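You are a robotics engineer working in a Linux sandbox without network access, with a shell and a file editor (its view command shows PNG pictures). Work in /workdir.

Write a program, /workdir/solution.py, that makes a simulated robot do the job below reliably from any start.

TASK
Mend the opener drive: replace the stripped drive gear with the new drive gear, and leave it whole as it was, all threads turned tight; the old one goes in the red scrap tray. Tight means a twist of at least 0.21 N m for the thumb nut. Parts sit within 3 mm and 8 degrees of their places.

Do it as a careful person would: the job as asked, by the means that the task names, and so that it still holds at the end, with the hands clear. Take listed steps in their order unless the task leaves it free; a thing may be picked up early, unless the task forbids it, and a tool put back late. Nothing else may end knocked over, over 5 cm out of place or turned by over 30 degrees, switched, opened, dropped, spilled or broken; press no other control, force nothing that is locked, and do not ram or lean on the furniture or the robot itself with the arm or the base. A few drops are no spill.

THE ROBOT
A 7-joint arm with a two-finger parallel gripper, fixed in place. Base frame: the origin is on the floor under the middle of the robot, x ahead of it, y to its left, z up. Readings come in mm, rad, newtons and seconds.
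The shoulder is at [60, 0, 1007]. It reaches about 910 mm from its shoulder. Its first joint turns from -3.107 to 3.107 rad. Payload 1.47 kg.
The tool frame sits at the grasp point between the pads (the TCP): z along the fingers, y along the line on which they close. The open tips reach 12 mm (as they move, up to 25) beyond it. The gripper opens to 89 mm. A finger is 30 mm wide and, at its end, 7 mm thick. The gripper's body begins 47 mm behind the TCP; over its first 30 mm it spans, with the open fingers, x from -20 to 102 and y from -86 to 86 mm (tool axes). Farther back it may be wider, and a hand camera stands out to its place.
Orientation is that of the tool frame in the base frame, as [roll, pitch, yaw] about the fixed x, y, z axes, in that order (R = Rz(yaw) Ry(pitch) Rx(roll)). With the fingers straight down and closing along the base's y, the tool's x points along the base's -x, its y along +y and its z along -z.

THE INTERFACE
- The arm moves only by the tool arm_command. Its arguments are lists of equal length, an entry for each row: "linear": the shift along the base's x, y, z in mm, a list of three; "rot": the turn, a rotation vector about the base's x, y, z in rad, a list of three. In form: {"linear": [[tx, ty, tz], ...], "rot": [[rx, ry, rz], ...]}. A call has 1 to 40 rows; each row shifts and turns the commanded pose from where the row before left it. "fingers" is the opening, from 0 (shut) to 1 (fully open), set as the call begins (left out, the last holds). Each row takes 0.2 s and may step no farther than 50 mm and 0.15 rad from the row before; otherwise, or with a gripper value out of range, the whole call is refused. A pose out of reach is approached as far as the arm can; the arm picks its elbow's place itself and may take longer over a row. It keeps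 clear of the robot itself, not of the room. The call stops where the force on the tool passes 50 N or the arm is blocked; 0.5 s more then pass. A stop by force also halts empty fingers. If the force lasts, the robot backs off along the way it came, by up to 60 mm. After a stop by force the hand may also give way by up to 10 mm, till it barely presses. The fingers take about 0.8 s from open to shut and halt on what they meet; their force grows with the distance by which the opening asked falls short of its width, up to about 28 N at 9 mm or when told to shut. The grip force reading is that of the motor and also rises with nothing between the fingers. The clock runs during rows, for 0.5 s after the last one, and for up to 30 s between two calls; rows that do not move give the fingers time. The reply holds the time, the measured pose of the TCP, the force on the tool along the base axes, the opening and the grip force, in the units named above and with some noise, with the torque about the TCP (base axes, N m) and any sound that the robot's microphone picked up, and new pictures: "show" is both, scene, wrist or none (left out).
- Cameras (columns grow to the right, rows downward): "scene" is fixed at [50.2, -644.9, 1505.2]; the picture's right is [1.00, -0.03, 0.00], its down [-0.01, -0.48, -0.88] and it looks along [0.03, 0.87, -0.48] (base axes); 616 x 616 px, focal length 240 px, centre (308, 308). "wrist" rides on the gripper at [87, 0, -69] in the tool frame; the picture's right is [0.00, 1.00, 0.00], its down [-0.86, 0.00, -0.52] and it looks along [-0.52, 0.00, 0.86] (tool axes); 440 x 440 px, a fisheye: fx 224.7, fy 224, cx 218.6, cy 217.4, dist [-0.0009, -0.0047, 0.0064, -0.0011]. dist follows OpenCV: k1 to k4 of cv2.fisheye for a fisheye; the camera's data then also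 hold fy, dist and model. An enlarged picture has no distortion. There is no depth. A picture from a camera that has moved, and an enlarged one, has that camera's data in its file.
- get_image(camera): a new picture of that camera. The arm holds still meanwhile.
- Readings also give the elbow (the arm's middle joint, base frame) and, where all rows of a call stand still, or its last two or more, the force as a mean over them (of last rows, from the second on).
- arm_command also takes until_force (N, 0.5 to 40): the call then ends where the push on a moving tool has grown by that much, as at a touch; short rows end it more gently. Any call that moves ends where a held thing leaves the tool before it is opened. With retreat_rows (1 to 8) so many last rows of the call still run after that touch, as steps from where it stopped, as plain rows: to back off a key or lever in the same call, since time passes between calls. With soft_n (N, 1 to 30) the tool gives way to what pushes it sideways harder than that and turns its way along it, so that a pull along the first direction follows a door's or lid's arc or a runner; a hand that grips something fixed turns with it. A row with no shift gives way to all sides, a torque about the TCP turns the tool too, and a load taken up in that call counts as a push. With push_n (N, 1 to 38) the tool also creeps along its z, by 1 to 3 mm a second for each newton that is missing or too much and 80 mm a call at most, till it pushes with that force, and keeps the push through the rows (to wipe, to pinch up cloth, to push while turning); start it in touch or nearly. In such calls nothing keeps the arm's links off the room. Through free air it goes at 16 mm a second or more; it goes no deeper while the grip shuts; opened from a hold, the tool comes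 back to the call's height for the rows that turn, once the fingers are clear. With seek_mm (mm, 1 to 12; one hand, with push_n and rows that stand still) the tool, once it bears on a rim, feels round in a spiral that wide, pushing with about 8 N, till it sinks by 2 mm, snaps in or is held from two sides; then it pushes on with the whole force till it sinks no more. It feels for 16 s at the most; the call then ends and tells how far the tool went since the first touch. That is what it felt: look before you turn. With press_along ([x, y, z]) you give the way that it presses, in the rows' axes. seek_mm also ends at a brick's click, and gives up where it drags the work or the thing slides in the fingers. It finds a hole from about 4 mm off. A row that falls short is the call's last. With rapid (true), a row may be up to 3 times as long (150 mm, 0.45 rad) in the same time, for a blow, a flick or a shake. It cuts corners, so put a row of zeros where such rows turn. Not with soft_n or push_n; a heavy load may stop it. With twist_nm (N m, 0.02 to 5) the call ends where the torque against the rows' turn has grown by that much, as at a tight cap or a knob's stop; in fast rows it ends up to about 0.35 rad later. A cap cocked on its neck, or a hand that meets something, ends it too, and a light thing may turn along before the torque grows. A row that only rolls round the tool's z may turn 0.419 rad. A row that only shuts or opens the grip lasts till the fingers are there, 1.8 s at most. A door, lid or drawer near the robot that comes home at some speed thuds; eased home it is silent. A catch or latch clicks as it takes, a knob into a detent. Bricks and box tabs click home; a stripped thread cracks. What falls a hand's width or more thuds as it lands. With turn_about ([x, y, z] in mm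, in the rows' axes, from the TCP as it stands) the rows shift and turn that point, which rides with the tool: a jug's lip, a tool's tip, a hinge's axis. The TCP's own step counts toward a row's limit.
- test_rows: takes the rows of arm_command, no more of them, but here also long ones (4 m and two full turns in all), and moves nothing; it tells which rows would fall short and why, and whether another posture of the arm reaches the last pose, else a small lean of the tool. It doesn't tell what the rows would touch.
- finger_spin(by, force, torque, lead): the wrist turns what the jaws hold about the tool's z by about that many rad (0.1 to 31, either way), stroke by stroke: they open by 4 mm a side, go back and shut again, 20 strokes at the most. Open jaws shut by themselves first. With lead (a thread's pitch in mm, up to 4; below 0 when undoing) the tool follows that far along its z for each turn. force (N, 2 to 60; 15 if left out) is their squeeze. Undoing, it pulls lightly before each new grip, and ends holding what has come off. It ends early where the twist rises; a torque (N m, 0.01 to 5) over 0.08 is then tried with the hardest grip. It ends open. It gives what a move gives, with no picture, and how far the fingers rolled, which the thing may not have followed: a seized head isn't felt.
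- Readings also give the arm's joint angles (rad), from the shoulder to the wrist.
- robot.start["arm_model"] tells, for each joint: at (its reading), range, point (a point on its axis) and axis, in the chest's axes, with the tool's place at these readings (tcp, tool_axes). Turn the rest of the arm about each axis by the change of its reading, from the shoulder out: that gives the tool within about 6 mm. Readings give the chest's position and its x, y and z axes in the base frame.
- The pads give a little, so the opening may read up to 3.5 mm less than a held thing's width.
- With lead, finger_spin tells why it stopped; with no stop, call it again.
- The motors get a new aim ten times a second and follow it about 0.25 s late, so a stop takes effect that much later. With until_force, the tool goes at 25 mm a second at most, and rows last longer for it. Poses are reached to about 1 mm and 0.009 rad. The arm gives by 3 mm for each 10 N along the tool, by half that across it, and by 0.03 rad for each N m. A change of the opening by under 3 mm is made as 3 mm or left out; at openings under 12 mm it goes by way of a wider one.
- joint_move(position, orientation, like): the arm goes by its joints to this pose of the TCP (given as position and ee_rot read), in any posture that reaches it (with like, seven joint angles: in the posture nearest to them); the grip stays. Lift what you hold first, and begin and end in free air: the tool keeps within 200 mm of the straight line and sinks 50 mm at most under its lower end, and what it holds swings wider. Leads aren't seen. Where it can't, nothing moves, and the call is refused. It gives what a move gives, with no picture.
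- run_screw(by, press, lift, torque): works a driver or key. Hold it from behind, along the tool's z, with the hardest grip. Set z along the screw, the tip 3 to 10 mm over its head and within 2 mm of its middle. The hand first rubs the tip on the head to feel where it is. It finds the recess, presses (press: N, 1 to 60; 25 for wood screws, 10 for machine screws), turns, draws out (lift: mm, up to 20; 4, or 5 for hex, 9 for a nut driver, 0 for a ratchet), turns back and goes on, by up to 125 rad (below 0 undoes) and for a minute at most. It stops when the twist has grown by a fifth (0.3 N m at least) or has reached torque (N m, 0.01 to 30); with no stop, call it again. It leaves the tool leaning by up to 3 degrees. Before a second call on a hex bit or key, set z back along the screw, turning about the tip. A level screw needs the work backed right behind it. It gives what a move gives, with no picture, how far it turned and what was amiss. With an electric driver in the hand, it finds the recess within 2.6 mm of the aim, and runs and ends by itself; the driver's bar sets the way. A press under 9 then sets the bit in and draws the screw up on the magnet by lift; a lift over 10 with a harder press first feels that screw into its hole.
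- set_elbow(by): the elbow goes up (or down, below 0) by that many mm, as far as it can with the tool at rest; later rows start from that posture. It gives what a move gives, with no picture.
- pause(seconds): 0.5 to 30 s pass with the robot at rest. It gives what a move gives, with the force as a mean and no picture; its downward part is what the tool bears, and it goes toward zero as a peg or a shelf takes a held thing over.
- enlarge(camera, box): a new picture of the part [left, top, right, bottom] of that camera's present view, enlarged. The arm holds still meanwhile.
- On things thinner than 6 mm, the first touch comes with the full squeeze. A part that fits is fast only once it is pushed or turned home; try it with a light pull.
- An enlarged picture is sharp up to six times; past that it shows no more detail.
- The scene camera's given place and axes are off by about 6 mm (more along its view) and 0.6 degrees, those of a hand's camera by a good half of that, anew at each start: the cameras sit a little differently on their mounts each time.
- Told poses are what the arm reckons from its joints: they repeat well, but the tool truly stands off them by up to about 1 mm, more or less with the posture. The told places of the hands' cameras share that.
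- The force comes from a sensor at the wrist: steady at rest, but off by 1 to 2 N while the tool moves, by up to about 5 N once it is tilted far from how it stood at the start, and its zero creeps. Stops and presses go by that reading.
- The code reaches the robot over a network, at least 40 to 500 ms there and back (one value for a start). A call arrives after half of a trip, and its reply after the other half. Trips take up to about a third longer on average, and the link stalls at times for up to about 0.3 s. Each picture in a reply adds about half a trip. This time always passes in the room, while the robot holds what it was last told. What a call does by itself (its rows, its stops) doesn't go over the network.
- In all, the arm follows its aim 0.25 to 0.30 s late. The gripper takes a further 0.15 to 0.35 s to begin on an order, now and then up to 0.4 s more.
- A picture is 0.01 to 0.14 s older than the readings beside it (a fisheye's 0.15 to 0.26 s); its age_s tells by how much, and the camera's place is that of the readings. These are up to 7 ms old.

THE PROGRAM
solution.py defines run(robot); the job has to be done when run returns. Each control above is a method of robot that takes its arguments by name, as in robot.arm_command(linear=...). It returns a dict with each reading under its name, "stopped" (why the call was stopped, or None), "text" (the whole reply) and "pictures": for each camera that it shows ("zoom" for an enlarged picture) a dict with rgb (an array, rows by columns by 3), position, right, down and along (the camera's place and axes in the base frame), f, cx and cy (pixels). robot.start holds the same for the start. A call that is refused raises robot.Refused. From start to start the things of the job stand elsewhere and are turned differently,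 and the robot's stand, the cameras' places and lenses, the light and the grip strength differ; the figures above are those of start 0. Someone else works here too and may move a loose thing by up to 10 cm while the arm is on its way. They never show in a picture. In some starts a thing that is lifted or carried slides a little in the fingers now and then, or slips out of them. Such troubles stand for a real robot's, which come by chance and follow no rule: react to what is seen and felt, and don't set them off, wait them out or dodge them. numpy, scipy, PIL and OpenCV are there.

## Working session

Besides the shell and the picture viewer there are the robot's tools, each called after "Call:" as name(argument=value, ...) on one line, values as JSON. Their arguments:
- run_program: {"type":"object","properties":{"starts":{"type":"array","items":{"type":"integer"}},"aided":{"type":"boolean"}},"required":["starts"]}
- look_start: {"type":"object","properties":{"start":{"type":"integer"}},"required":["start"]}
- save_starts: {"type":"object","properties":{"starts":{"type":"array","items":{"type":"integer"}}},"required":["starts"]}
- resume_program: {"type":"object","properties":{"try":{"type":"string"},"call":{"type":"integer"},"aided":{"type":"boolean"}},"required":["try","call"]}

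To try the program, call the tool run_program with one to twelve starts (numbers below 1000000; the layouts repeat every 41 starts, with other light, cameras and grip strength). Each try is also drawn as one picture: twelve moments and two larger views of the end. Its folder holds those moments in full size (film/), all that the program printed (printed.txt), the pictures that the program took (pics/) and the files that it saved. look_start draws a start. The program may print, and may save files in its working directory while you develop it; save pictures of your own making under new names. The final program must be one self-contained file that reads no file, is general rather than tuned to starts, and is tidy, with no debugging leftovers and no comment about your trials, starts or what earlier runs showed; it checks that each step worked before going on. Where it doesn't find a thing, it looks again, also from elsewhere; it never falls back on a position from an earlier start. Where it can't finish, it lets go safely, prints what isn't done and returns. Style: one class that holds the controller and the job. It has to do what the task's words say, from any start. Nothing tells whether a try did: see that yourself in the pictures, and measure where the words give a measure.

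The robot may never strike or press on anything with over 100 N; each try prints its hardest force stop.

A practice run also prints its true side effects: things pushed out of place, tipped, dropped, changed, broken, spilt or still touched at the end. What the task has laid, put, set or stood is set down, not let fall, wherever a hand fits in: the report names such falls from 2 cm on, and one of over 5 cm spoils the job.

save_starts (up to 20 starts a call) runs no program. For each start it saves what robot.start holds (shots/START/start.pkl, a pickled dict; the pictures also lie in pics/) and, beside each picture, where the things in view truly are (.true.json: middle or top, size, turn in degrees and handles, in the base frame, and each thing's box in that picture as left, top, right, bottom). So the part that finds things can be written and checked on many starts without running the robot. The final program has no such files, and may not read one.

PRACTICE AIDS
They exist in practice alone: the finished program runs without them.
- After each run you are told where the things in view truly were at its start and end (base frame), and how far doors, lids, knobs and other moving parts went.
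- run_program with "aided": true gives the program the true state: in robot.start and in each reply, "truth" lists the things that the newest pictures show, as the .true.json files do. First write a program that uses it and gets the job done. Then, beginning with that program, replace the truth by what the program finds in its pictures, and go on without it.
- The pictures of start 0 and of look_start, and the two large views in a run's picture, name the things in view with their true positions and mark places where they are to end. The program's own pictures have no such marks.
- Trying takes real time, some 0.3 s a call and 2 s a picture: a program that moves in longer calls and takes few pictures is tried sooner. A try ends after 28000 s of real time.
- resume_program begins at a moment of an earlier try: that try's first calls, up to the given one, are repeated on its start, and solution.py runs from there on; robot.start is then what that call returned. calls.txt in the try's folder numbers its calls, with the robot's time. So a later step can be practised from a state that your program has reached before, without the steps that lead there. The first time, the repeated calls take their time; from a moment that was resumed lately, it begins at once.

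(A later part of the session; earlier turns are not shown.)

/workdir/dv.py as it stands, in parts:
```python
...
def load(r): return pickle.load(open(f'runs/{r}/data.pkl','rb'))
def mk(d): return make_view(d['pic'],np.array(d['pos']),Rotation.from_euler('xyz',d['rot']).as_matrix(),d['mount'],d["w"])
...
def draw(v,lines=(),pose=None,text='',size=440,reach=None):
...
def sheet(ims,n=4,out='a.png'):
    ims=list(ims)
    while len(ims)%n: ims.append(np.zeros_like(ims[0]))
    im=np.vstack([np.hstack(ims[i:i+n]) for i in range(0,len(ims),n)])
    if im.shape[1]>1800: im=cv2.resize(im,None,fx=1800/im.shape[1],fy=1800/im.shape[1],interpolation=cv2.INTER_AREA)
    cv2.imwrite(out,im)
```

Call:
run_program(starts=[4,7,8,9,10,13], aided=true)

```text
start 4: the program ran to its end; ended at 652 s after 423 calls; force stops 0; side effects: none; picture: runs/022_start4/film.png
truly, at the start (base frame, mm): new drive gear middle [505.0, 230.0, 758.0], turned -52.0 degrees; shaft bracket middle [453.0, 396.0, 830.0], turned -45.0 degrees; limit gear middle [453.0, 396.0, 844.0], turned -45.0 degrees; thumb nut middle [453.0, 396.0, 858.0], turned -45.0 degrees; stripped drive gear middle [453.0, 396.0, 804.0], turned -45.0 degrees; scrap top [322.0, 544.0, 744.0], turned -17.0 degrees; red scrap tray middle [322.0, 544.0, 755.0], turned -17.0 degrees
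truly, at the end (base frame, mm): new drive gear middle [452.0, 396.0, 804.0], turned 135.0 degrees; shaft bracket middle [453.0, 396.0, 830.0], turned -45.0 degrees; limit gear middle [453.0, 396.0, 844.0], turned -46.0 degrees; thumb nut middle [453.0, 396.0, 858.0], turned -2.0 degrees; stripped drive gear middle [322.0, 543.0, 762.0], turned -45.0 degrees; scrap top [322.0, 544.0, 744.0], turned -17.0 degrees; red scrap tray middle [322.0, 544.0, 755.0], turned -17.0 degrees
 [452.1, 395.9, 882.4] F [-0.5, 0.0, -0.6] T 0.0 w 42.0 q7 -1.805  
      . 408 t627 [ 0.    0.   -0.66] [-0.  0. -0.] () -> [452.0, 395.9, 881.6] F [-0.4, -0.1, -0.6] T 0.0 w 42.0 q7 -1.803  
      . 409 t629 [0. 0. 0.] [0. 0. 0.] ((fingers, 0.00)) -> [452.1, 396.2, 881.6] F [0.3, 1.7, -0.8] T 0.0 w 29.1 q7 -1.803  
      . 410 t630 [ 0.   0.  -1.2] [0. 0. 0.] () -> [452.1, 396.2, 881.6] F [-0.3, 2.6, 0.8] T -0.01 w 29.1 q7 -1.805  
      . 411 t634 [ 0.    0.   -0.91] [-0.  -0.  -3.8] ((twist_nm, 0.13)) -> [453.1, 395.1, 880.6] F [1.3, 1.5, -0.2] T -0.2 w 29.1 q7 1.607 stopped in row 20: the torque grew by the amount asked; the commanded pose is now the meas 
      > tighten (0.00)  t634 call 411
        . 412 t636 [0. 0. 0.] [ 0.    0.   -0.03] () -> [453.0, 395.3, 880.6] F [-0.4, 0.3, 0.1] T 0.17 w 28.8 q7 1.621  
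        . 413 t637 [0. 0. 0.] [ 0.    0.   -0.03] () -> [452.8, 395.4, 880.6] F [0.5, 1.4, 0.0] T 0.23 w 29.1 q7 1.655  
        . 414 t638 [0. 0. 0.] [ 0.    0.   -0.03] () -> [452.8, 395.5, 880.5] F [-0.6, 0.6, -0.5] T 0.25 w 29.1 q7 1.681  
        . 415 t639 [0. 0. 0.] [ 0.    0.   -0.03] () -> [452.7, 395.6, 880.5] F [-1.3, -0.3, 0.7] T 0.31 w 29.1 q7 1.709  
      < tighten True  cpu 0.0
      . 416 t641 [0. 0. 0.] [0. 0. 0.] ((fingers, 0.47)) -> [452.7, 395.6, 880.5] F [-0.6, -0.3, -0.4] T 0.0 w 41.7 q7 1.717  
      . 417 t642 [ 0.    0.   23.04] [-0. -0. -0.] () -> [452.8, 395.5, 904.2] F [-0.5, 0.2, -0.5] T -0.01 w 41.7 q7 1.714  
    < screw_on True  cpu 0.1
    > on_shaft (nut)  t642 call 417
      . 418 t648 [-1.02  0.55  0.  ] [-0.   -0.    3.26] ((fingers, 1.00)) -> [452.6, 395.5, 903.2] F [-0.6, -0.2, -0.5] T 0.0 w 88.8 q7 -1.414  
      . 419 t648 [0. 0. 0.] [-0. -0. -0.] ((fingers, 1.00)) -> [452.8, 395.7, 903.7] F [-0.6, 0.0, -0.4] T -0.01 w 88.8 q7 -1.412  
      * view 61
      ~ fit P([452.48 395.76 852.96] yaw -47.1 tilt 0.1 sc 0.90)
    < on_shaft P([452.48 395.76 852.96] yaw -47.1 tilt 0.1 sc 0.90) ERR [-0.52 -0.25  0.96] yaw -0.1 tilt 0.1 vs 0 cpu 0.2
  < put_on True  cpu 0.5
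< bring None  cpu 1.2
The drive is mended and the stripped gear is in the scrap tray.
> withdraw ()  t649 call 421
  . 422 t651 [-63.62 -63.78 102.  ] [-0. -0. -0.] ((fingers, 1.00)) -> [389.4, 330.8, 1005.6] F [-0.4, 0.0, -0.6] T -0.01 w 88.8 q7 -1.599  
  . 423 t652 [-0.22  0.47  0.  ] [-0. -0. -0.] ((fingers, 1.00)) -> [389.3, 332.3, 1005.3] F [-0.5, -0.1, -0.4] T 0.0 w 88.8 q7 -1.587  
< withdraw None  cpu 0.0
END t 652.2 calls 423 views 62

start 7: the program ran to its end; ended at 623 s after 404 calls; force stops 0; side effects: none; picture: runs/022_start7/film.png
truly, at the start (base frame, mm): new drive gear middle [462.0, 333.0, 758.0], turned 1.0 degrees; shaft bracket middle [382.0, 467.0, 830.0], turned -45.0 degrees; limit gear middle [382.0, 467.0, 844.0], turned -45.0 degrees; thumb nut middle [382.0, 467.0, 858.0], turned -45.0 degrees; stripped drive gear middle [382.0, 467.0, 804.0], turned -45.0 degrees; scrap top [225.0, 585.0, 744.0], turned -46.0 degrees; red scrap tray middle [225.0, 585.0, 755.0], turned -46.0 degrees; seed fence middle [-29.0, 713.0, 763.0], turned -45.0 degrees; seed fence middle [1.0, 743.0, 763.0], turned -45.0 degrees; feeder perch middle [34.0, 776.0, 771.0], turned -45.0 degrees; feeder perch middle [64.0, 806.0, 771.0], turned -45.0 degrees
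truly, at the end (base frame, mm): new drive gear middle [382.0, 467.0, 804.0], turned -45.0 degrees; shaft bracket middle [382.0, 467.0, 830.0], turned -45.0 degrees; limit gear middle [382.0, 466.0, 844.0], turned -47.0 degrees; thumb nut middle [382.0, 467.0, 858.0], turned 13.0 degrees; stripped drive gear middle [227.0, 583.0, 762.0], turned -45.0 degrees; scrap top [225.0, 585.0, 744.0], turned -46.0 degrees; red scrap tray middle [225.0, 585.0, 755.0], turned -46.0 degrees; leaflet middle [502.0, 625.0, 873.0], turned -33.0 degrees
-0.   -0.    3.78] () -> [382.1, 465.9, 883.3] F [0.0, 0.3, 0.6] T 0.03 w 41.6 q7 -1.787  
      . 389 t599 [ 0.    0.   -0.86] [-0.  0. -0.] () -> [382.2, 465.6, 882.2] F [0.2, 0.2, 0.5] T 0.02 w 41.6 q7 -1.787  
      . 390 t601 [0. 0. 0.] [0. 0. 0.] ((fingers, 0.00)) -> [382.2, 465.8, 882.2] F [0.5, 1.0, 0.4] T 0.02 w 28.8 q7 -1.785  
      . 391 t602 [ 0.   0.  -1.2] [0. 0. 0.] () -> [382.2, 465.8, 882.2] F [-0.3, -0.2, 2.8] T 0.01 w 28.8 q7 -1.785  
      . 392 t606 [ 0.   0.  -0.9] [-0.   -0.   -3.79] ((twist_nm, 0.13)) -> [383.1, 465.4, 881.4] F [1.6, 0.7, 0.5] T -0.13 w 29.2 q7 1.529 stopped in row 19: the torque grew by the amount asked; the commanded pose is now the meas 
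      > tighten (0.02)  t606 call 392
        . 393 t608 [0. 0. 0.] [ 0.   -0.   -0.03] () -> [382.9, 465.5, 881.4] F [2.1, -0.9, 0.1] T 0.2 w 28.8 q7 1.541  
        . 394 t609 [0. 0. 0.] [ 0.   -0.   -0.03] () -> [382.6, 465.8, 881.4] F [1.2, -2.6, 1.7] T 0.22 w 29.2 q7 1.578  
        . 395 t610 [0. 0. 0.] [ 0.   -0.   -0.03] () -> [382.3, 465.8, 881.1] F [1.4, 0.7, 0.2] T 0.29 w 29.2 q7 1.599  
        . 396 t611 [0. 0. 0.] [ 0.   -0.   -0.03] () -> [382.2, 465.9, 881.1] F [-0.5, -0.5, 1.2] T 0.34 w 29.2 q7 1.625  
      < tighten True  cpu 0.0
      . 397 t612 [0. 0. 0.] [0. 0. 0.] ((fingers, 0.47)) -> [382.2, 465.9, 881.1] F [0.1, 0.2, 0.1] T 0.01 w 41.6 q7 1.635  
      . 398 t613 [ 0.    0.   22.96] [-0. -0.  0.] () -> [382.3, 466.0, 904.5] F [-0.1, 0.0, 0.0] T 0.01 w 41.6 q7 1.632  
      . 399 t614 [0.2 0.  0. ] [-0.    0.   -0.01] () -> [382.3, 466.0, 904.4] F [-0.1, 0.3, 0.0] T 0.02 w 41.6 q7 1.641  
    < screw_on True  cpu 0.1
    > on_shaft (nut)  t614 call 399
      . 400 t620 [-0.91  0.71  0.  ] [-0.    0.    3.01] ((fingers, 1.00)) -> [382.3, 466.0, 904.3] F [-0.7, 0.0, 0.2] T 0.03 w 88.8 q7 -1.227  
      * view 57
      ~ fit P([382.32 466.13 853.58] yaw -46.5 tilt 0.1 sc 0.88)
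    < on_shaft P([382.32 466.13 853.58] yaw -46.5 tilt 0.1 sc 0.88) ERR [ 0.3  -0.87  1.58] yaw 0.5 tilt 0.1 vs 0 cpu 0.2
  < put_on True  cpu 0.5
< bring None  cpu 1.2
The drive is mended and the stripped gear is in the scrap tray.
> withdraw ()  t621 call 402
  . 403 t623 [-63.15 -64.12 102.  ] [-0.  0.  0.] ((fingers, 1.00)) -> [319.8, 402.2, 1006.7] F [-0.1, 0.1, 0.5] T 0.02 w 88.8 q7 -1.367  
  . 404 t623 [-0.37  0.    0.  ] [ 0.  0. -0.] ((fingers, 1.00)) -> [319.7, 402.2, 1006.3] F [0.0, 0.4, 0.2] T 0.02 w 88.8 q7 -1.367  
< withdraw None  cpu 0.0
END t 623.4 calls 404 views 58

start 8: the program ran to its end; ended at 860 s after 488 calls; force stops 0; side effects: none; picture: runs/022_start8/film.png
truly, at the start (base frame, mm): new drive gear middle [429.0, 368.0, 758.0], turned 37.0 degrees; shaft bracket middle [346.0, 502.0, 830.0], turned -45.0 degrees; limit gear middle [346.0, 502.0, 844.0], turned -45.0 degrees; thumb nut middle [346.0, 502.0, 858.0], turned -45.0 degrees; stripped drive gear middle [346.0, 502.0, 804.0], turned -45.0 degrees; scrap top [186.0, 624.0, 744.0], turned -28.0 degrees; seed fence middle [-64.0, 749.0, 763.0], turned -45.0 degrees
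truly, at the end (base frame, mm): new drive gear middle [346.0, 502.0, 804.0], turned -46.0 degrees; shaft bracket middle [346.0, 503.0, 830.0], turned -45.0 degrees; limit gear middle [346.0, 503.0, 844.0], turned -91.0 degrees; thumb nut middle [346.0, 502.0, 858.0], turned -11.0 degrees; stripped drive gear middle [187.0, 627.0, 762.0], turned -45.0 degrees; scrap top [187.0, 628.0, 744.0], turned -28.0 degrees; red scrap tray middle [187.0, 628.0, 755.0], turned -28.0 degrees
  0.  -0.9] [ 0.    0.   -3.78] ((twist_nm, 0.13)) -> [345.9, 502.6, 880.6] F [1.3, 0.8, -0.4] T -0.01 w 29.7 q7 1.782  
      . 473 t831 [0.  0.  1.2] [0. 0. 0.] () -> [345.9, 502.6, 880.6] F [1.7, 1.2, -2.7] T -0.03 w 29.7 q7 1.78  
      . 474 t833 [0. 0. 0.] [0. 0. 0.] ((fingers, 0.47)) -> [346.0, 502.6, 881.6] F [1.4, 0.1, -0.1] T 0.0 w 42.0 q7 1.78  
      . 475 t836 [0. 0. 0.] [-0.   -0.    3.78] () -> [346.5, 502.8, 882.0] F [1.3, 0.0, 0.3] T 0.0 w 42.0 q7 -1.784  
      . 476 t837 [-0.11  0.   -0.85] [ 0.  0. -0.] () -> [346.6, 502.7, 880.6] F [1.1, 0.3, -0.4] T 0.0 w 42.0 q7 -1.782  
      . 477 t839 [0. 0. 0.] [0. 0. 0.] ((fingers, 0.00)) -> [346.5, 502.5, 880.5] F [0.9, -0.3, -0.3] T 0.0 w 29.1 q7 -1.782  
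      . 478 t840 [ 0.   0.  -1.2] [0. 0. 0.] () -> [346.5, 502.5, 880.5] F [1.5, -2.2, 1.8] T 0.02 w 29.1 q7 -1.78  
      . 479 t844 [ 0.   0.  -0.9] [ 0.    0.   -3.78] ((twist_nm, 0.13)) -> [346.1, 502.4, 879.7] F [2.7, 0.9, -0.3] T -0.14 w 28.8 q7 1.508 stopped in row 19: the torque grew by the amount asked; the commanded pose is now the meas 
      > tighten (0.00)  t844 call 479
        . 480 t846 [0. 0. 0.] [ 0.   -0.   -0.03] () -> [345.9, 502.5, 879.7] F [1.2, -0.9, 0.5] T 0.22 w 29.1 q7 1.524  
        . 481 t847 [0. 0. 0.] [ 0.   -0.   -0.03] () -> [345.7, 502.6, 879.7] F [0.9, 0.1, -0.7] T 0.3 w 29.1 q7 1.552  
        . 482 t848 [0. 0. 0.] [ 0.   -0.   -0.03] () -> [345.6, 502.7, 879.7] F [0.6, 0.1, -0.2] T 0.31 w 29.1 q7 1.581  
      < tighten True  cpu 0.0
      . 483 t850 [0. 0. 0.] [0. 0. 0.] ((fingers, 0.47)) -> [345.7, 502.7, 879.7] F [1.3, 0.1, -0.4] T 0.0 w 41.7 q7 1.59  
      . 484 t851 [ 0.    0.   23.37] [0. 0. 0.] () -> [345.4, 502.5, 902.7] F [1.4, 0.5, -0.7] T 0.0 w 41.7 q7 1.59  
    < screw_on True  cpu 0.2
    > on_shaft (nut)  t851 call 484
      . 485 t856 [-0.21  0.46  0.  ] [-0.    0.    2.88] ((fingers, 1.00)) -> [345.7, 502.5, 903.5] F [1.1, 0.0, -0.6] T -0.01 w 88.8 q7 -1.15  
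      * view 80
      ~ fit P([345.84 502.57 852.56] yaw -40.4 tilt 0.1 sc 0.91)
    < on_shaft P([345.84 502.57 852.56] yaw -40.4 tilt 0.1 sc 0.91) ERR [-0.15  0.56  0.56] yaw 0.6 tilt 0.1 vs 0 cpu 0.2
  < put_on True  cpu 0.5
< bring None  cpu 1.3
The drive is mended and the stripped gear is in the scrap tray.
> withdraw ()  t858 call 487
  . 488 t860 [-63.42 -63.86 102.  ] [-0.  0. -0.] ((fingers, 1.00)) -> [281.9, 438.2, 1005.2] F [1.1, 0.2, -0.2] T 0.0 w 88.8 q7 -1.236  
< withdraw None  cpu 0.0
END t 859.9 calls 488 views 81

start 9: the program ran to its end; ended at 689 s after 406 calls; force stops 0; side effects: none; picture: runs/022_start9/film.png
truly, at the start (base frame, mm): new drive gear middle [432.0, 359.0, 758.0], turned -92.0 degrees; shaft bracket middle [346.0, 502.0, 830.0], turned -45.0 degrees; limit gear middle [346.0, 502.0, 844.0], turned -45.0 degrees; thumb nut middle [346.0, 502.0, 858.0], turned -45.0 degrees; stripped drive gear middle [346.0, 502.0, 804.0], turned -45.0 degrees; scrap top [196.0, 656.0, 744.0], turned -24.0 degrees
truly, at the end (base frame, mm): new drive gear middle [347.0, 502.0, 804.0], turned 135.0 degrees; bronze bushing middle [346.0, 502.0, 829.0], turned -46.0 degrees; shaft bracket middle [346.0, 503.0, 830.0], turned -45.0 degrees; limit gear middle [347.0, 502.0, 844.0], turned -47.0 degrees; thumb nut middle [346.0, 502.0, 858.0], turned -9.0 degrees; stripped drive gear middle [194.0, 654.0, 762.0], turned -45.0 degrees; scrap top [196.0, 656.0, 744.0], turned -24.0 degrees; red scrap tray middle [196.0, 656.0, 755.0], turned -24.0 degrees; leaflet middle [426.0, 737.0, 873.0], turned -43.0 degrees
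 0. -0.] () -> [346.6, 502.2, 880.9] F [-0.3, -0.2, -0.2] T 0.01 w 42.0 q7 -1.778  
      . 391 t664 [0. 0. 0.] [0. 0. 0.] ((fingers, 0.00)) -> [346.6, 501.9, 881.0] F [-0.5, -1.7, 0.2] T 0.01 w 29.6 q7 -1.778  
      . 392 t665 [ 0.   0.  -1.2] [0. 0. 0.] () -> [346.6, 501.9, 881.0] F [-0.6, -1.1, 2.0] T 0.01 w 29.6 q7 -1.778  
      . 393 t669 [ 0.   0.  -0.9] [ 0.   -0.   -3.78] ((twist_nm, 0.13)) -> [347.9, 501.4, 880.0] F [1.3, -0.6, 0.5] T -0.06 w 29.2 q7 1.532 stopped in row 19: the torque grew by the amount asked; the commanded pose is now the meas 
      > tighten (0.01)  t669 call 393
        . 394 t671 [0. 0. 0.] [-0.   -0.   -0.03] () -> [347.6, 501.5, 880.0] F [1.6, -2.8, 0.8] T 0.29 w 29.6 q7 1.552  
        . 395 t672 [0. 0. 0.] [-0.   -0.   -0.03] () -> [347.3, 501.7, 880.1] F [2.0, 0.0, 0.6] T 0.23 w 29.6 q7 1.583  
        . 396 t673 [0. 0. 0.] [-0.   -0.   -0.03] () -> [347.1, 501.9, 880.1] F [-0.1, -0.3, 1.1] T 0.23 w 29.6 q7 1.609  
        . 397 t675 [0. 0. 0.] [-0.   -0.   -0.03] () -> [346.9, 502.0, 880.0] F [-0.6, 0.4, 0.2] T 0.19 w 29.6 q7 1.639  
        . 398 t676 [0. 0. 0.] [-0.   -0.   -0.03] () -> [347.0, 501.9, 880.0] F [-1.1, -1.4, 1.4] T 0.32 w 30.0 q7 1.667  
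      < tighten True  cpu 0.0
      . 399 t677 [0. 0. 0.] [0. 0. 0.] ((fingers, 0.47)) -> [347.0, 501.9, 879.9] F [-0.5, -0.5, -0.1] T 0.0 w 42.0 q7 1.669  
      . 400 t678 [ 0.    0.   22.93] [-0. -0.  0.] () -> [346.8, 501.3, 903.9] F [-0.4, -0.3, -0.1] T 0.0 w 42.0 q7 1.669  
      . 401 t680 [ 0.5   0.   -0.37] [ 0. -0. -0.] () -> [346.8, 501.6, 902.6] F [-0.3, -0.4, 0.3] T 0.0 w 42.0 q7 1.669  
    < screw_on True  cpu 0.2
    > on_shaft (nut)  t680 call 401
      . 402 t685 [-0.85  0.84  0.  ] [0.   0.   2.97] ((fingers, 1.00)) -> [347.8, 501.3, 902.7] F [-0.3, -0.7, -0.3] T 0.01 w 88.8 q7 -1.143  
      . 403 t686 [-0.65  0.34  0.  ] [0. 0. 0.] ((fingers, 1.00)) -> [346.4, 502.6, 902.9] F [-0.3, -0.5, -0.1] T 0.01 w 88.8 q7 -1.138  
      * view 57
      ~ fit P([346.78 502.21 852.42] yaw -54.2 tilt 0.1 sc 0.87)
    < on_shaft P([346.78 502.21 852.42] yaw -54.2 tilt 0.1 sc 0.87) ERR [0.78 0.22 0.42] yaw -0.2 tilt 0.1 vs 0 cpu 0.2
  < put_on True  cpu 0.5
< bring None  cpu 1.2
The drive is mended and the stripped gear is in the scrap tray.
> withdraw ()  t687 call 405
  . 406 t689 [-63.76 -63.52 102.  ] [ 0.  0. -0.] ((fingers, 1.00)) -> [282.3, 438.0, 1005.0] F [-0.6, 0.2, 0.4] T 0.01 w 88.8 q7 -1.223  
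< withdraw None  cpu 0.0
END t 689.2 calls 406 views 58

start 10: the program ran to its end; ended at 712 s after 430 calls; force stops 0; side effects: none; picture: runs/022_start10/film.png
truly, at the start (base frame, mm): new drive gear middle [581.0, 419.0, 758.0], turned 144.0 degrees; shaft bracket middle [453.0, 537.0, 830.0], turned -45.0 degrees; limit gear middle [453.0, 537.0, 844.0], turned -45.0 degrees; thumb nut middle [453.0, 537.0, 858.0], turned -45.0 degrees; stripped drive gear middle [453.0, 537.0, 804.0], turned -45.0 degrees; scrap top [312.0, 673.0, 744.0], turned -60.0 degrees
truly, at the end (base frame, mm): new drive gear middle [452.0, 538.0, 804.0], turned -45.0 degrees; shaft bracket middle [452.0, 538.0, 830.0], turned -45.0 degrees; limit gear middle [453.0, 538.0, 844.0], turned -48.0 degrees; thumb nut middle [453.0, 537.0, 858.0], turned -139.0 degrees; stripped drive gear middle [308.0, 653.0, 762.0], turned -45.0 degrees; scrap top [312.0, 673.0, 744.0], turned -60.0 degrees; red scrap tray middle [312.0, 673.0, 755.0], turned -60.0 degrees; leaflet middle [604.0, 724.0, 873.0], turned -58.0 degrees
9.5 q7 1.677  
        . 413 t686 [0. 0. 0.] [ 0.   -0.   -0.03] () -> [451.8, 538.1, 879.9] F [1.2, 3.1, 0.1] T -0.01 w 29.5 q7 1.712  
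        . 414 t688 [0. 0. 0.] [ 0.   -0.   -0.03] () -> [452.3, 538.0, 880.1] F [-1.9, 0.0, 0.6] T 0.03 w 29.5 q7 1.738  
        . 415 t689 [0. 0. 0.] [ 0.   -0.   -0.03] () -> [452.4, 537.8, 880.1] F [-2.8, 0.4, 1.0] T 0.01 w 29.2 q7 1.77  
        . 416 t690 [0. 0. 0.] [ 0.   -0.   -0.03] () -> [452.7, 537.5, 880.1] F [-0.7, 0.6, 0.0] T 0.04 w 29.2 q7 1.796  
        . 417 t692 [0. 0. 0.] [ 0.   -0.   -0.03] () -> [452.7, 537.3, 880.0] F [0.8, 1.0, 0.2] T 0.04 w 29.2 q7 1.827  
        . 418 t693 [0. 0. 0.] [ 0.   -0.   -0.03] () -> [452.7, 537.4, 880.0] F [-1.0, -1.3, 0.9] T 0.17 w 28.8 q7 1.852  
        . 419 t694 [0. 0. 0.] [ 0.   -0.   -0.03] () -> [452.6, 537.5, 880.0] F [1.2, 0.5, 0.0] T 0.13 w 28.8 q7 1.88  
        . 420 t695 [0. 0. 0.] [ 0.   -0.   -0.03] () -> [452.6, 537.5, 880.0] F [-0.4, -0.7, 0.9] T 0.26 w 29.2 q7 1.902  
        . 421 t697 [0. 0. 0.] [ 0.   -0.   -0.03] () -> [452.5, 537.6, 879.9] F [1.2, 0.6, 0.1] T 0.17 w 29.2 q7 1.932  
        . 422 t698 [0. 0. 0.] [ 0.   -0.   -0.03] () -> [452.5, 537.7, 879.9] F [0.4, 0.5, 0.0] T 0.27 w 29.2 q7 1.96  
        . 423 t699 [0. 0. 0.] [ 0.   -0.   -0.03] () -> [452.5, 537.7, 879.9] F [0.2, -0.2, 0.6] T 0.3 w 29.2 q7 1.986  
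      < tighten True  cpu 0.0
      . 424 t701 [0. 0. 0.] [0. 0. 0.] ((fingers, 0.47)) -> [452.6, 537.7, 879.9] F [0.3, -0.2, 0.1] T -0.01 w 41.5 q7 1.995  
      . 425 t702 [ 0.   0.  23.3] [-0. -0. -0.] () -> [452.7, 537.4, 904.0] F [0.3, -0.3, 0.0] T -0.03 w 41.5 q7 2.002  
      . 426 t703 [-0.7  0.4 -0.2] [ 0.  0. -0.] () -> [452.4, 537.5, 903.6] F [0.3, -0.4, -0.1] T -0.03 w 41.5 q7 2.002  
    < screw_on True  cpu 0.2
    > on_shaft (nut)  t703 call 426
      . 427 t709 [ 0.31 -0.53  0.  ] [-0.    0.    3.55] ((fingers, 1.00)) -> [452.2, 537.2, 903.1] F [0.3, -0.3, 0.3] T -0.02 w 88.8 q7 -1.335  
      * view 58
      ~ fit P([452.11 537.28 852.67] yaw -48.7 tilt 0.2 sc 0.86)
    < on_shaft P([452.11 537.28 852.67] yaw -48.7 tilt 0.2 sc 0.86) ERR [-0.88  0.26  0.67] yaw 0.3 tilt 0.2 vs 0 cpu 0.2
  < put_on True  cpu 0.5
< bring None  cpu 1.2
The drive is mended and the stripped gear is in the scrap tray.
> withdraw ()  t710 call 429
  . 430 t712 [-63.52 -63.76 102.  ] [-0.  0.  0.] ((fingers, 1.00)) -> [388.7, 473.8, 1005.2] F [0.3, 0.0, 0.0] T -0.02 w 88.8 q7 -1.328  
< withdraw None  cpu 0.0
END t 712.3 calls 430 views 59

start 13: the program ran to its end; ended at 659 s after 416 calls; force stops 0; side effects: none; picture: runs/022_start13/film.png
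truly, at the start (base frame, mm): new drive gear middle [478.0, 417.0, 758.0], turned 62.0 degrees; shaft bracket middle [346.0, 502.0, 830.0], turned -45.0 degrees; limit gear middle [346.0, 502.0, 844.0], turned -45.0 degrees; thumb nut middle [346.0, 502.0, 858.0], turned -45.0 degrees; stripped drive gear middle [346.0, 502.0, 804.0], turned -45.0 degrees; scrap top [153.0, 630.0, 744.0], turned -49.0 degrees
truly, at the end (base frame, mm): new drive gear middle [347.0, 503.0, 804.0], turned -44.0 degrees; shaft bracket middle [346.0, 503.0, 830.0], turned -46.0 degrees; limit gear middle [346.0, 502.0, 844.0], turned -49.0 degrees; thumb nut middle [346.0, 502.0, 858.0], turned -39.0 degrees; stripped drive gear middle [155.0, 630.0, 762.0], turned -45.0 degrees; scrap top [153.0, 630.0, 744.0], turned -49.0 degrees; red scrap tray middle [153.0, 630.0, 755.0], turned -49.0 degrees; leaflet middle [477.0, 729.0, 873.0], turned -55.0 degrees
1 w 29.6 q7 1.803  
        . 399 t634 [0. 0. 0.] [-0.   -0.   -0.03] () -> [345.8, 502.4, 879.6] F [0.0, -0.6, 0.8] T 0.07 w 29.6 q7 1.829  
        . 400 t635 [0. 0. 0.] [-0.   -0.   -0.03] () -> [345.9, 502.4, 879.6] F [0.5, 0.0, 0.3] T 0.05 w 29.6 q7 1.861  
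        . 401 t637 [0. 0. 0.] [-0.   -0.   -0.03] () -> [345.9, 502.4, 879.6] F [0.2, -0.7, 0.5] T 0.03 w 29.1 q7 1.892  
        . 402 t638 [0. 0. 0.] [-0.   -0.   -0.03] () -> [345.8, 502.5, 879.6] F [0.7, 0.6, -0.1] T -0.01 w 29.1 q7 1.916  
        . 403 t639 [0. 0. 0.] [-0.   -0.   -0.03] () -> [345.7, 502.7, 879.6] F [0.5, 0.5, 0.0] T 0.16 w 29.1 q7 1.941  
        . 404 t640 [0. 0. 0.] [-0.   -0.   -0.03] () -> [345.5, 503.0, 879.6] F [0.3, 0.2, 0.2] T 0.21 w 28.9 q7 1.97  
        . 405 t642 [0. 0. 0.] [-0.   -0.   -0.03] () -> [345.7, 502.7, 879.6] F [0.2, 2.1, 0.0] T 0.22 w 29.1 q7 1.997  
        . 406 t643 [0. 0. 0.] [-0.   -0.   -0.03] () -> [345.9, 502.5, 879.6] F [1.4, 0.7, -0.2] T 0.2 w 29.1 q7 2.023  
        . 407 t644 [0. 0. 0.] [-0.   -0.   -0.03] () -> [345.8, 502.7, 879.5] F [0.5, 0.6, 0.1] T 0.25 w 29.1 q7 2.049  
        . 408 t645 [0. 0. 0.] [-0.   -0.   -0.03] () -> [345.9, 502.7, 879.5] F [0.5, 0.3, 0.2] T 0.25 w 29.6 q7 2.079  
        . 409 t647 [0. 0. 0.] [-0.   -0.   -0.03] () -> [345.9, 502.8, 879.5] F [1.0, 1.0, 0.1] T 0.19 w 29.6 q7 2.107  
      < tighten True  cpu 0.0
      . 410 t648 [0. 0. 0.] [0. 0. 0.] ((fingers, 0.47)) -> [345.9, 502.8, 879.4] F [0.3, -0.4, 0.0] T 0.0 w 41.6 q7 2.115  
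      . 411 t649 [ 0.    0.   22.99] [-0. -0.  0.] () -> [345.7, 502.5, 903.7] F [0.1, -0.7, -0.2] T -0.01 w 41.6 q7 2.117  
      . 412 t650 [ 0.4   0.   -0.01] [ 0. -0. -0.] () -> [346.8, 502.5, 903.4] F [0.2, -0.5, 0.0] T 0.0 w 41.6 q7 2.115  
    < screw_on True  cpu 0.2
    > on_shaft (nut)  t650 call 412
      . 413 t656 [-0.31  0.67  0.  ] [0.   0.   3.43] ((fingers, 1.00)) -> [346.7, 502.1, 903.0] F [-0.5, 0.1, -0.2] T 0.0 w 88.4 q7 -1.129  
      * view 57
      ~ fit P([346.78 502.66 852.52] yaw -38.7 tilt 0.3 sc 0.89)
    < on_shaft P([346.78 502.66 852.52] yaw -38.7 tilt 0.3 sc 0.89) ERR [0.8  0.63 0.52] yaw 0.3 tilt 0.3 vs 0 cpu 0.2
  < put_on True  cpu 0.5
< bring None  cpu 1.2
The drive is mended and the stripped gear is in the scrap tray.
> withdraw ()  t657 call 415
  . 416 t659 [-63.67 -63.61 102.  ] [-0. -0. -0.] ((fingers, 1.00)) -> [282.9, 438.9, 1004.3] F [-0.4, -0.2, 0.1] T -0.01 w 88.4 q7 -1.222  
< withdraw None  cpu 0.0
END t 659.1 calls 416 views 58
```

```bash
cd /workdir; python an.py '022*' | grep -v " cal "; grep -h -A24 "> tighten" runs/022_start1[03]/printed.txt | grep -o "T [-0-9.]* w [0-9.]* q7 [0-9.]*" | tr '\n' ';'
```

```text
===== runs/022_start10 ['END t 712.3 calls 430 views 59']
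    50 !                         < sight False TRUE [312.0, 673.0, 755.0] tilt 0 cpu 0.3
   370 slide 2 calls (new, put_on     < slide_on True  cpu 0.0
   429 low      (bush, put_on    < on_shaft P([452.79 537.83 822.48] yaw -25.9 tilt 1.2 sc 0.64) ERR [-0.34 -0.11  0.48] yaw -3.4 tilt 1.2 vs 0 cpu 0.1
===== runs/022_start13 ['END t 659.1 calls 416 views 58']
   352 slide 2 calls (new, put_on     < slide_on True  cpu 0.0
===== runs/022_start4 ['END t 652.2 calls 423 views 62']
    50 !                         < sight False TRUE [322.0, 544.0, 755.0] tilt 0 cpu 0.2
   360 slide 2 calls (new, put_on     < slide_on True  cpu 0.0
   397 !        (bush, put_on    < pick False  cpu 0.2
   555 low      (limit, put_on   < on_shaft P([452.29 395.97 836.76] yaw -44.5 tilt 0.1 sc 0.65) ERR [-0.72 -0.04  0.76] yaw 0.5 tilt 0.1 vs 0 cpu 0.1
===== runs/022_start7 ['END t 623.4 calls 404 views 58']
   344 err      (new, put_on     < measure_hold True ERR [ 0.25 -0.2   2.41] yaw 0.4 tilt 0.1 vs 0 hold P([ 1.08 -0.55 47.89] yaw 56.3 tilt 0.2 sc -1.00) pitch 0.002 cpu 0.2
   356 slide 2 calls (new, put_on     < slide_on True  cpu 0.0
   521 low      (limit, put_on   < on_shaft P([381.78 466.01 837.75] yaw -45.2 tilt 0.3 sc 0.67) ERR [-0.19  0.02  1.75] yaw -0.2 tilt 0.3 vs 0 cpu 0.1
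===== runs/022_start8 ['END t 859.9 calls 488 views 81']
   285 !        (old, scrap      < inspect None TRUE [259.0, 415.0, 748.0] tilt 0 cpu 0.2
   358 slide 2 calls (new, put_on     < slide_on True  cpu 0.0
   365 low      (new, put_on     < on_shaft P([345.01 503.09 786.19] yaw -46.6 tilt 0.6 sc 0.61) ERR [-0.82  1.    0.19] yaw -0.6 tilt 0.6 vs 0 cpu 0.1
   401 text     (bush, put_on    . 247 t429 [16q7 -1.222 stopped in row 8: the held thing left the tool; the commanded pose is now the measured one ['heard: thud']
   402 !        (bush, put_on    < put_on RAISED InterruptedError()
   413 err      (bush, put_on    < sight False ERR [167.97 -48.6  136.23] yaw -5.8 tilt 0.2 vs 0 cpu 0.1
   421 err      (bush, put_on    < sight False ERR [167.97 -48.6  136.23] yaw -5.8 tilt 0.2 vs 0 cpu 0.2
   433 low      (bush, put_on    < inspect P([150.98 552.54 740.07] yaw 37.9 tilt 0.0 sc 0.61) ERR [-1.02  0.54  0.07] yaw 9.4 tilt 0.0 vs 0 cpu 0.2
   439 lean     (bush, put_on    < plan_grasp (4.32, -0.28)  cpu 0.0
   447 !        (bush, put_on    < pick False  cpu 0.2
   465 lean     (bush, put_on    < plan_grasp (4.32, -0.28)  cpu 0.0
   473 !        (bush, put_on    < pick False  cpu 0.2
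   491 lean     (bush, put_on    < plan_grasp (4.32, -0.28)  cpu 0.0
   505 lowhold  (bush, put_on    ~ fit P([150.45 552.86 875.75] yaw -44.8 tilt 0.3 sc 0.44)
   506 !        (bush, put_on    < measure_hold False ERR [-0.16 -0.34 -0.15] yaw -5.8 tilt 0.0 vs 0 hold P([-2.48 -0.   32.95] yaw 111.8 tilt 16.1 sc -1.00) pitch -0.281 cpu 0.2
   519 !        (bush, put_on    < inspect None TRUE [218.0, 464.0, 746.0] tilt 0 cpu 0.2
   523 !        (bush, put_on    < inspect None TRUE [218.0, 464.0, 746.0] tilt 0 cpu 0.2
   667 !        (limit, put_on   < pick RAISED InterruptedError()
===== runs/022_start9 ['END t 689.2 calls 406 views 58']
   355 slide 2 calls (new, put_on     < slide_on True  cpu 0.0
   520 low      (limit, put_on   < on_shaft P([346.84 502.59 836.59] yaw -45.3 tilt 0.4 sc 0.66) ERR [-0.19  0.54  0.59] yaw -0.3 tilt 0.4 vs 0 cpu 0.1
T 0.05 w 30.0 q7 1.627;T 0.08 w 29.5 q7 1.658;T 0.08 w 29.5 q7 1.677;T -0.01 w 29.5 q7 1.712;T 0.03 w 29.5 q7 1.738;T 0.01 w 29.2 q7 1.77;T 0.04 w 29.2 q7 1.796;T 0.04 w 29.2 q7 1.827;T 0.17 w 28.8 q7 1.852;T 0.13 w 28.8 q7 1.88;T 0.26 w 29.2 q7 1.902;T 0.17 w 29.2 q7 1.932;T 0.27 w 29.2 q7 1.96;T 0.3 w 29.2 q7 1.986;T -0.01 w 41.5 q7 1.995;T -0.03 w 41.5 q7 2.002;T -0.03 w 41.5 q7 2.002;T -0.02 w 88.8 q7 ;T 0.27 w 29.6 q7 1.567;T 0.24 w 29.6 q7 1.597;T 0.22 w 29.9 q7 1.628;T 0.18 w 29.9 q7 1.656;T 0.14 w 29.9 q7 1.686;T 0.16 w 29.9 q7 1.719;T 0.07 w 29.9 q7 1.742;T 0.1 w 29.9 q7 1.777;T 0.11 w 29.6 q7 1.803;T 0.07 w 29.6 q7 1.829;T 0.05 w 29.6 q7 1.861;T 0.03 w 29.1 q7 1.892;T -0.01 w 29.1 q7 1.916;T 0.16 w 29.1 q7 1.941;T 0.21 w 28.9 q7 1.97;T 0.22 w 29.1 q7 1.997;T 0.2 w 29.1 q7 2.023;T 0.25 w 29.1 q7 2.049;T 0.25 w 29.6 q7 2.079;T 0.19 w 29.6 q7 2.107;T 0.0 w 41.6 q7 2.115;T -0.01 w 41.6 q7 2.117;T 0.0 w 41.6 q7 2.115;
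```

```bash
cd /workdir; sed -n '398,402p;433,450p;488,545p;660,690p' runs/022_start8/printed.txt | cut -c1-230 | grep -v "~ search"; echo; sed -n '385,412p' runs/022_start4/printed.txt | cut -c1-230| grep -v "~ search"
```

```text
    ~ fit P([178.28 504.08 875.73] yaw -44.8 tilt 0.2 sc 0.86)
  < measure_hold True ERR [-0.73  0.1  -0.27] yaw 2.2 tilt 0.2 vs 0 hold P([ 0.34 -0.02 29.07] yaw -169.0 tilt 0.2 sc -1.00) pitch -0.001 cpu 0.2
  > put_on ()  t426 call 246
    . 247 t429 [167.13  -1.72   0.12] [ 0.  0. -0.] () -> [320.2, 503.2, 905.3] F [0.4, 0.2, -0.1] T 0.0 w 0.0 q7 -1.222 stopped in row 8: the held thing left the tool; the commanded pose is now the measured one ['heard: thud']
  < put_on RAISED InterruptedError()
        < inspect P([150.98 552.54 740.07] yaw 37.9 tilt 0.0 sc 0.61) ERR [-1.02  0.54  0.07] yaw 9.4 tilt 0.0 vs 0 cpu 0.2
      < sight True ERR [-1.02  0.54  0.07] yaw -5.8 tilt 0.0 vs 0 cpu 0.8
    < locate None  cpu 1.1
  < recover None  cpu 1.1
  > pick (bush)  t452 call 260
    > plan_grasp (bush)  t452 call 260
    < plan_grasp (4.32, -0.28)  cpu 0.0
    . 261 t456 [-155.15   85.84 -102.  ] [ 0.26  0.05 -1.18] ((fingers, 0.38)) -> [148.0, 546.3, 903.9] F [0.7, 0.4, 0.2] T 0.03 w 33.9 q7 0.461  
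    . 262 t458 [  0.     0.   -80.73] [-0. -0.  0.] () -> [148.5, 547.0, 823.1] F [0.7, 0.8, 0.0] T 0.02 w 33.9 q7 0.623  
    > inspect (bush, P([150.98 552.54 740.07] yaw -44.8 tilt 0.0 sc 0.61))  t458 call 262
      * view 43
      ~ fit P([151.16 552.42 739.49] yaw -45.0 tilt 0.5 sc 0.85)
    < inspect P([151.28 552.73 740.06] yaw -32.1 tilt 0.0 sc 0.84) ERR [-0.72  0.73  0.06] yaw 6.9 tilt 0.0 vs 0 cpu 0.2
    . 265 t462 [  0.3   -0.07 -50.01] [-0.  0. -0.] ((until_force, 8)) -> [148.9, 547.3, 789.5] F [-0.1, 0.1, 0.2] T 0.02 w 33.9 q7 0.707 stopped in row 10: the force on the tool changed by as much as was asked; the commanded po 
  < pick False  cpu 0.2
  > locate (bush) {'fallen': True} t462 call 265
    . 266 t465 [  0.     0.   113.57] [-0. -0.  0.] () -> [148.4, 546.8, 903.7] F [1.1, 0.4, -0.2] T 0.03 w 33.9 q7 0.469  
    . 267 t468 [ 2.73  6.38 -0.03] [-0.26 -0.05  1.18] ((fingers, 0.38)) -> [151.0, 553.2, 903.5] F [0.1, 1.1, -0.5] T -0.02 w 33.9 q7 -0.728  
  < locate None  cpu 0.3
  > pick (bush)  t486 call 280
    > plan_grasp (bush)  t486 call 280
    < plan_grasp (4.32, -0.28)  cpu 0.0
    . 281 t490 [-2.01 -6.27  0.  ] [ 0.26  0.05 -1.18] ((fingers, 0.38)) -> [149.5, 546.2, 903.8] F [1.2, 0.3, -0.1] T 0.04 w 33.9 q7 0.461  
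    . 282 t492 [  0.     0.   -80.65] [-0. -0. -0.] () -> [148.9, 546.3, 822.4] F [0.5, 0.4, -0.3] T 0.03 w 33.9 q7 0.623  
    > inspect (bush, P([151.8  552.83 740.05] yaw -44.8 tilt 0.0 sc 0.93))  t492 call 282
      * view 49
      ~ fit P([150.94 552.43 739.24] yaw -44.5 tilt 0.6 sc 0.88)
    < inspect P([151.09 552.83 740.05] yaw -25.6 tilt 0.0 sc 0.89) ERR [-0.91  0.83  0.05] yaw -9.1 tilt 0.0 vs 0 cpu 0.2
    . 285 t496 [ -0.71  -0.   -50.  ] [ 0.  0. -0.] ((until_force, 8)) -> [148.6, 547.1, 774.1] F [0.4, 0.4, -0.4] T 0.02 w 33.9 q7 0.731  
    . 286 t498 [ 0.   -0.07 -0.94] [-0.  0.  0.] ((until_force, 8)) -> [148.4, 546.7, 772.5] F [0.7, 0.7, -0.2] T 0.03 w 33.9 q7 0.733  
    . 287 t499 [0. 0. 0.] [0. 0. 0.] ((fingers, 0.00)) -> [148.7, 546.5, 772.4] F [0.6, -0.1, -0.5] T 0.02 w 21.3 q7 0.737  
    . 288 t504 [  0.     0.   136.47] [ 0. -0.  0.] () -> [148.2, 546.5, 908.7] F [1.1, 0.5, -0.4] T 0.04 w 21.3 q7 0.459  
  < pick True  cpu 0.2
  > measure_hold ()  t504 call 288
    * view 50
    ~ fit P([150.45 552.86 875.75] yaw -44.8 tilt 0.3 sc 0.44)
  < measure_hold False ERR [-0.16 -0.34 -0.15] yaw -5.8 tilt 0.0 vs 0 hold P([-2.48 -0.   32.95] yaw 111.8 tilt 16.1 sc -1.00) pitch -0.281 cpu 0.2
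  > set_down ()  t506 call 290
    > plan_spot (False)  t506 call 290
    < plan_spot ([178.91 503.71 740.07], -0.78, 0.00)  cpu 0.1
    . 291 t509 [ 35.24 -47.48   0.  ] [0.   0.   1.18] () -> [183.3, 499.9, 908.6] F [0.7, 0.8, -0.9] T 0.04 w 21.3 q7 -1.225  
    . 292 t510 [ 0.   -0.35  0.  ] [0. 0. 0.] () -> [183.7, 499.5, 908.6] F [0.7, 0.5, -0.5] T 0.03 w 21.3 q7 -1.223  
    > notice_moves ()  t510 call 292
      * view 51
      > inspect (nut, P([242.57 420.15 740.07] yaw 0.0 tilt 0.0 sc 0.81))  t511 call 294
        * view 52
        ~ fit P([242.56 421.56 741.37] yaw -8.6 tilt 1.5 sc 0.20)
      < inspect None TRUE [218.0, 464.0, 746.0] tilt 0 cpu 0.2
      > inspect (nut, P([254.57 430.15 740.07] yaw 0.0 tilt 0.0 sc 0.78))  t511 call 295
        * view 53
        ~ fit P([253.6  430.12 741.64] yaw -3.9 tilt 3.0 sc 0.16)
      < inspect None TRUE [218.0, 464.0, 746.0] tilt 0 cpu 0.2
    < notice_moves False  cpu 1.0
    . 297 t515 [  0.     0.   -86.61] [0. 0. 0.] () -> [183.4, 499.6, 821.5] F [0.8, 0.2, -0.7] T 0.04 w 21.3 q7 -1.168  
    . 298 t516 [ 0.   -0.05  0.32] [-0.  0.  0.] () -> [183.5, 499.5, 822.0] F [0.6, 0.4, -0.4] T 0.04 w 21.3 q7 -1.168  
    . 299 t519 [  0.   0. -38.] [-0.  0.  0.] ((until_force, 6)) -> [183.6, 499.0, 783.3] F [0.5, 0.7, -0.6] T 0.04 w 21.3 q7 -1.143  
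    . 300 t520 [0.   0.   0.52] [-0.  0.  0.] ((until_force, 6)) -> [183.7, 499.2, 783.8] F [0.7, 0.6, -0.7] T 0.04 w 21.3 q7 -1.143  
    . 301 t523 [  0.   0. -20.] [ 0. -0.  0.] ((until_force, 3)) -> [183.4, 499.8, 772.6] F [0.8, 0.5, -0.5] T 0.04 w 21.3 q7 -1.133 stopped in row 11: the force on the tool changed by as much as was asked; the commanded po 
    . 302 t524 [0. 0. 0.] [0. 0. 0.] ((fingers, 0.38)) -> [183.4, 499.9, 772.5] F [1.1, 0.6, -0.7] T 0.06 w 33.6 q7 -1.134  
    . 303 t526 [  0.     0.   130.47] [ 0. -0.  0.] () -> [183.6, 498.9, 902.1] F [0.8, 0.2, -0.4] T 0.04 w 33.6 q7 -1.216  
    . 304 t527 [0.   0.   0.37] [-0. -0.  0.] () -> [183.5, 498.9, 903.7] F [0.6, 0.4, -0.5] T 0.03 w 33.6 q7 -1.216  
  < set_down None  cpu 1.2
  > locate (bush) {'fallen': True} t527 call 304
    . 305 t529 [-5.19  5.67 -0.03] [-0.2 -0.2  0. ] ((fingers, 0.38)) -> [179.1, 505.0, 902.7] F [0.9, 0.5, 0.0] T 0.0 w 33.6 q7 -0.859  
    > sight (bush, [178.52 504.61 740.27], 110, (0, 30, 65, 100))  t529 call 305
      * view 54
      > inspect (bush, P([178.02 505.61 740.07] yaw 0.0 tilt 0.0 sc 0.59))  t530 call 307
        * view 55
    > inspect (limit, P([258.92 415.03 740.04] yaw -44.2 tilt 0.0 sc 0.82))  t616 call 359
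      * view 68
      ~ fit P([258.43 415.68 740.31] yaw -44.2 tilt 0.8 sc 0.86)
    < inspect P([258.79 415.4  739.96] yaw -44.2 tilt 0.0 sc 0.90) ERR [-0.21  0.4  -0.04] yaw -0.2 tilt 0.0 vs 0 cpu 0.2
    . 362 t621 [ -0.13   0.37 -50.08] [ 0.  0. -0.] ((until_force, 8)) -> [259.2, 414.7, 767.0] F [0.8, 0.0, -0.6] T 0.0 w 44.4 q7 -0.955  
    . 363 t622 [0. 0. 0.] [0. 0. 0.] ((fingers, 0.00)) -> [259.3, 414.4, 766.7] F [0.8, 0.1, -0.5] T 0.0 w 32.1 q7 -0.955  
    . 364 t625 [  0.    0.  136.1] [0. 0. 0.] () -> [259.1, 414.2, 830.8] F [0.9, 0.4, -0.6] T -0.01 w 0.0 q7 -1.082 stopped in row 11: the held thing left the tool; the commanded pose is now the measured on 
  < pick RAISED InterruptedError()
  > recover (limit)  t625 call 364
    . 365 t627 [0. 0. 0.] [0. 0. 0.] ((fingers, 0.49)) -> [259.2, 414.1, 830.8] F [1.0, 0.4, -0.5] T -0.01 w 44.4 q7 -1.082  
    > locate (limit) {'fallen': True} t630 call 366
      . 367 t632 [ 0.    0.   72.27] [-0.  0. -0.] () -> [258.7, 413.6, 903.2] F [0.9, 0.1, -0.5] T 0.0 w 44.4 q7 -1.208  
      . 368 t633 [-0.77  0.73  0.  ] [ 0.    0.   -0.01] ((fingers, 0.49)) -> [258.1, 415.0, 902.7] F [1.3, 0.1, -0.2] T -0.01 w 44.4 q7 -1.192  
      > sight (limit, [258.33 414.93 804.06], 110, (0, 30, 65, 100))  t633 call 368
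        * view 69
        > inspect (limit, P([270.33 424.93 740.07] yaw 0.0 tilt 0.0 sc 0.90))  t634 call 370
          * view 70
          ~ fit P([270.92 424.15 739.93] yaw -4.6 tilt 0.6 sc 0.84)
        < inspect P([271.04 424.11 740.02] yaw -4.6 tilt 0.0 sc 0.86) ERR [0.04 0.11 0.02] yaw -0.1 tilt 0.0 vs 0 cpu 0.2
      < sight True ERR [0.04 0.11 0.02] yaw -0.1 tilt 0.0 vs 0 cpu 0.3
    < locate None  cpu 0.3
  < recover None  cpu 0.3
  > pick (limit)  t634 call 371
    > plan_grasp (limit)  t634 call 371
    < plan_grasp (0.12, 0.00)  cpu 0.0
    . 372 t637 [12.71  9.18  0.  ] [0.  0.  0.9] ((fingers, 0.49)) -> [271.3, 424.4, 902.8] F [0.4, 0.6, -0.3] T -0.01 w 44.4 q7 -2.066  
    . 373 t639 [  0.     0.   -86.04] [-0.  0.  0.] () -> [270.6, 424.0, 816.6] F [1.1, 0.4, -0.2] T 0.01 w 44.4 q7 -1.918  

  > pick (bush)  t359 call 240
    > plan_grasp (bush)  t359 call 240
    < plan_grasp (-0.78, 0.00)  cpu 0.0
    . 241 t360 [ 0.01 -0.5   0.04] [-0. -0.  0.] ((fingers, 0.38)) -> [260.5, 382.5, 903.8] F [-0.5, -0.1, -0.5] T -0.01 w 33.9 q7 -1.306  
    . 242 t362 [  0.    -0.04 -83.69] [-0.  0. -0.] () -> [260.6, 382.5, 820.5] F [-0.5, -0.3, -0.6] T -0.01 w 33.9 q7 -1.124  
    > inspect (bush, P([260.81 381.85 740.62] yaw -44.9 tilt 0.0 sc 0.94))  t362 call 242
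      * view 37
      ~ fit P([261.07 381.97 740.38] yaw -45.6 tilt 0.1 sc 0.93)
    < inspect P([260.97 382.1  740.63] yaw -34.3 tilt 0.0 sc 0.91) ERR [-0.03 -0.9   0.63] yaw 10.7 tilt 0.0 vs 0 cpu 0.2
    . 245 t366 [  0.16   0.2  -49.99] [ 0.  0. -0.] ((until_force, 8)) -> [260.2, 382.1, 769.6] F [-0.4, -0.6, -0.4] T 0.0 w 33.9 q7 -0.983  
    . 246 t367 [0. 0. 0.] [0. 0. 0.] ((fingers, 0.00)) -> [260.1, 382.1, 770.1] F [-0.7, -0.4, -0.6] T 0.0 w 0.0 q7 -0.984  
    . 247 t369 [0. 0. 0.] [0. 0. 0.] ((fingers, 0.38)) -> [260.1, 382.1, 770.1] F [-0.4, -0.4, -0.4] T 0.0 w 33.9 q7 -0.984  
  < pick False  cpu 0.2
  > locate (bush) {'fallen': True} t369 call 247
    . 248 t372 [  0.     0.   133.68] [-0. -0.  0.] () -> [260.9, 382.3, 903.4] F [-0.7, -0.6, -0.6] T -0.01 w 33.9 q7 -1.307  
    . 249 t373 [ 0.17 -0.    0.  ] [ 0. -0. -0.] ((fingers, 0.38)) -> [260.8, 382.5, 903.3] F [-0.7, -0.6, -0.5] T -0.01 w 33.9 q7 -1.307  
    > sight (bush, [260.97 382.1  740.63], 110, (0, 30, 65, 100))  t373 call 249
      * view 38
      > inspect (bush, P([246.97 465.6  740.64] yaw 0.0 tilt 0.0 sc 0.93))  t374 call 251
        * view 39
        ~ fit P([247.67 464.9  739.11] yaw 0.1 tilt 0.2 sc 0.94)
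      < inspect P([247.29 464.8  740.63] yaw 27.7 tilt 0.0 sc 0.94) ERR [-0.71 -0.2   0.63] yaw 6.2 tilt 0.0 vs 0 cpu 0.2
    < sight True ERR [-0.71 -0.2   0.63] yaw 1.1 tilt 0.0 vs 0 cpu 0.2
  < locate None  cpu 0.2
```

```bash
cd /workdir; cat > t1.py <<'E'
from dv import *
import sys
D=load(sys.argv[1]); ks=[int(k) for k in sys.argv[2:]]
sheet([draw(mk(D[k]),text=D[k]['tag']) for k in ks],4)
E
grep -n "\* view" runs/022_start8/printed.txt | awk -F: '$1>400 && $1<530' | tr -s ' ' | tr '\n' ';'; python t1.py 022_start8 43 44 45 46 47 48 49 50 53 54 55 56
```

```text
408: * view 39;416: * view 40;425: * view 41;431: * view 42;443: * view 43;452: * view 44;458: * view 45;469: * view 46;478: * view 47;484: * view 48;495: * view 49;504: * view 50;513: * view 51;517: * view 52;521: * view 53;
```

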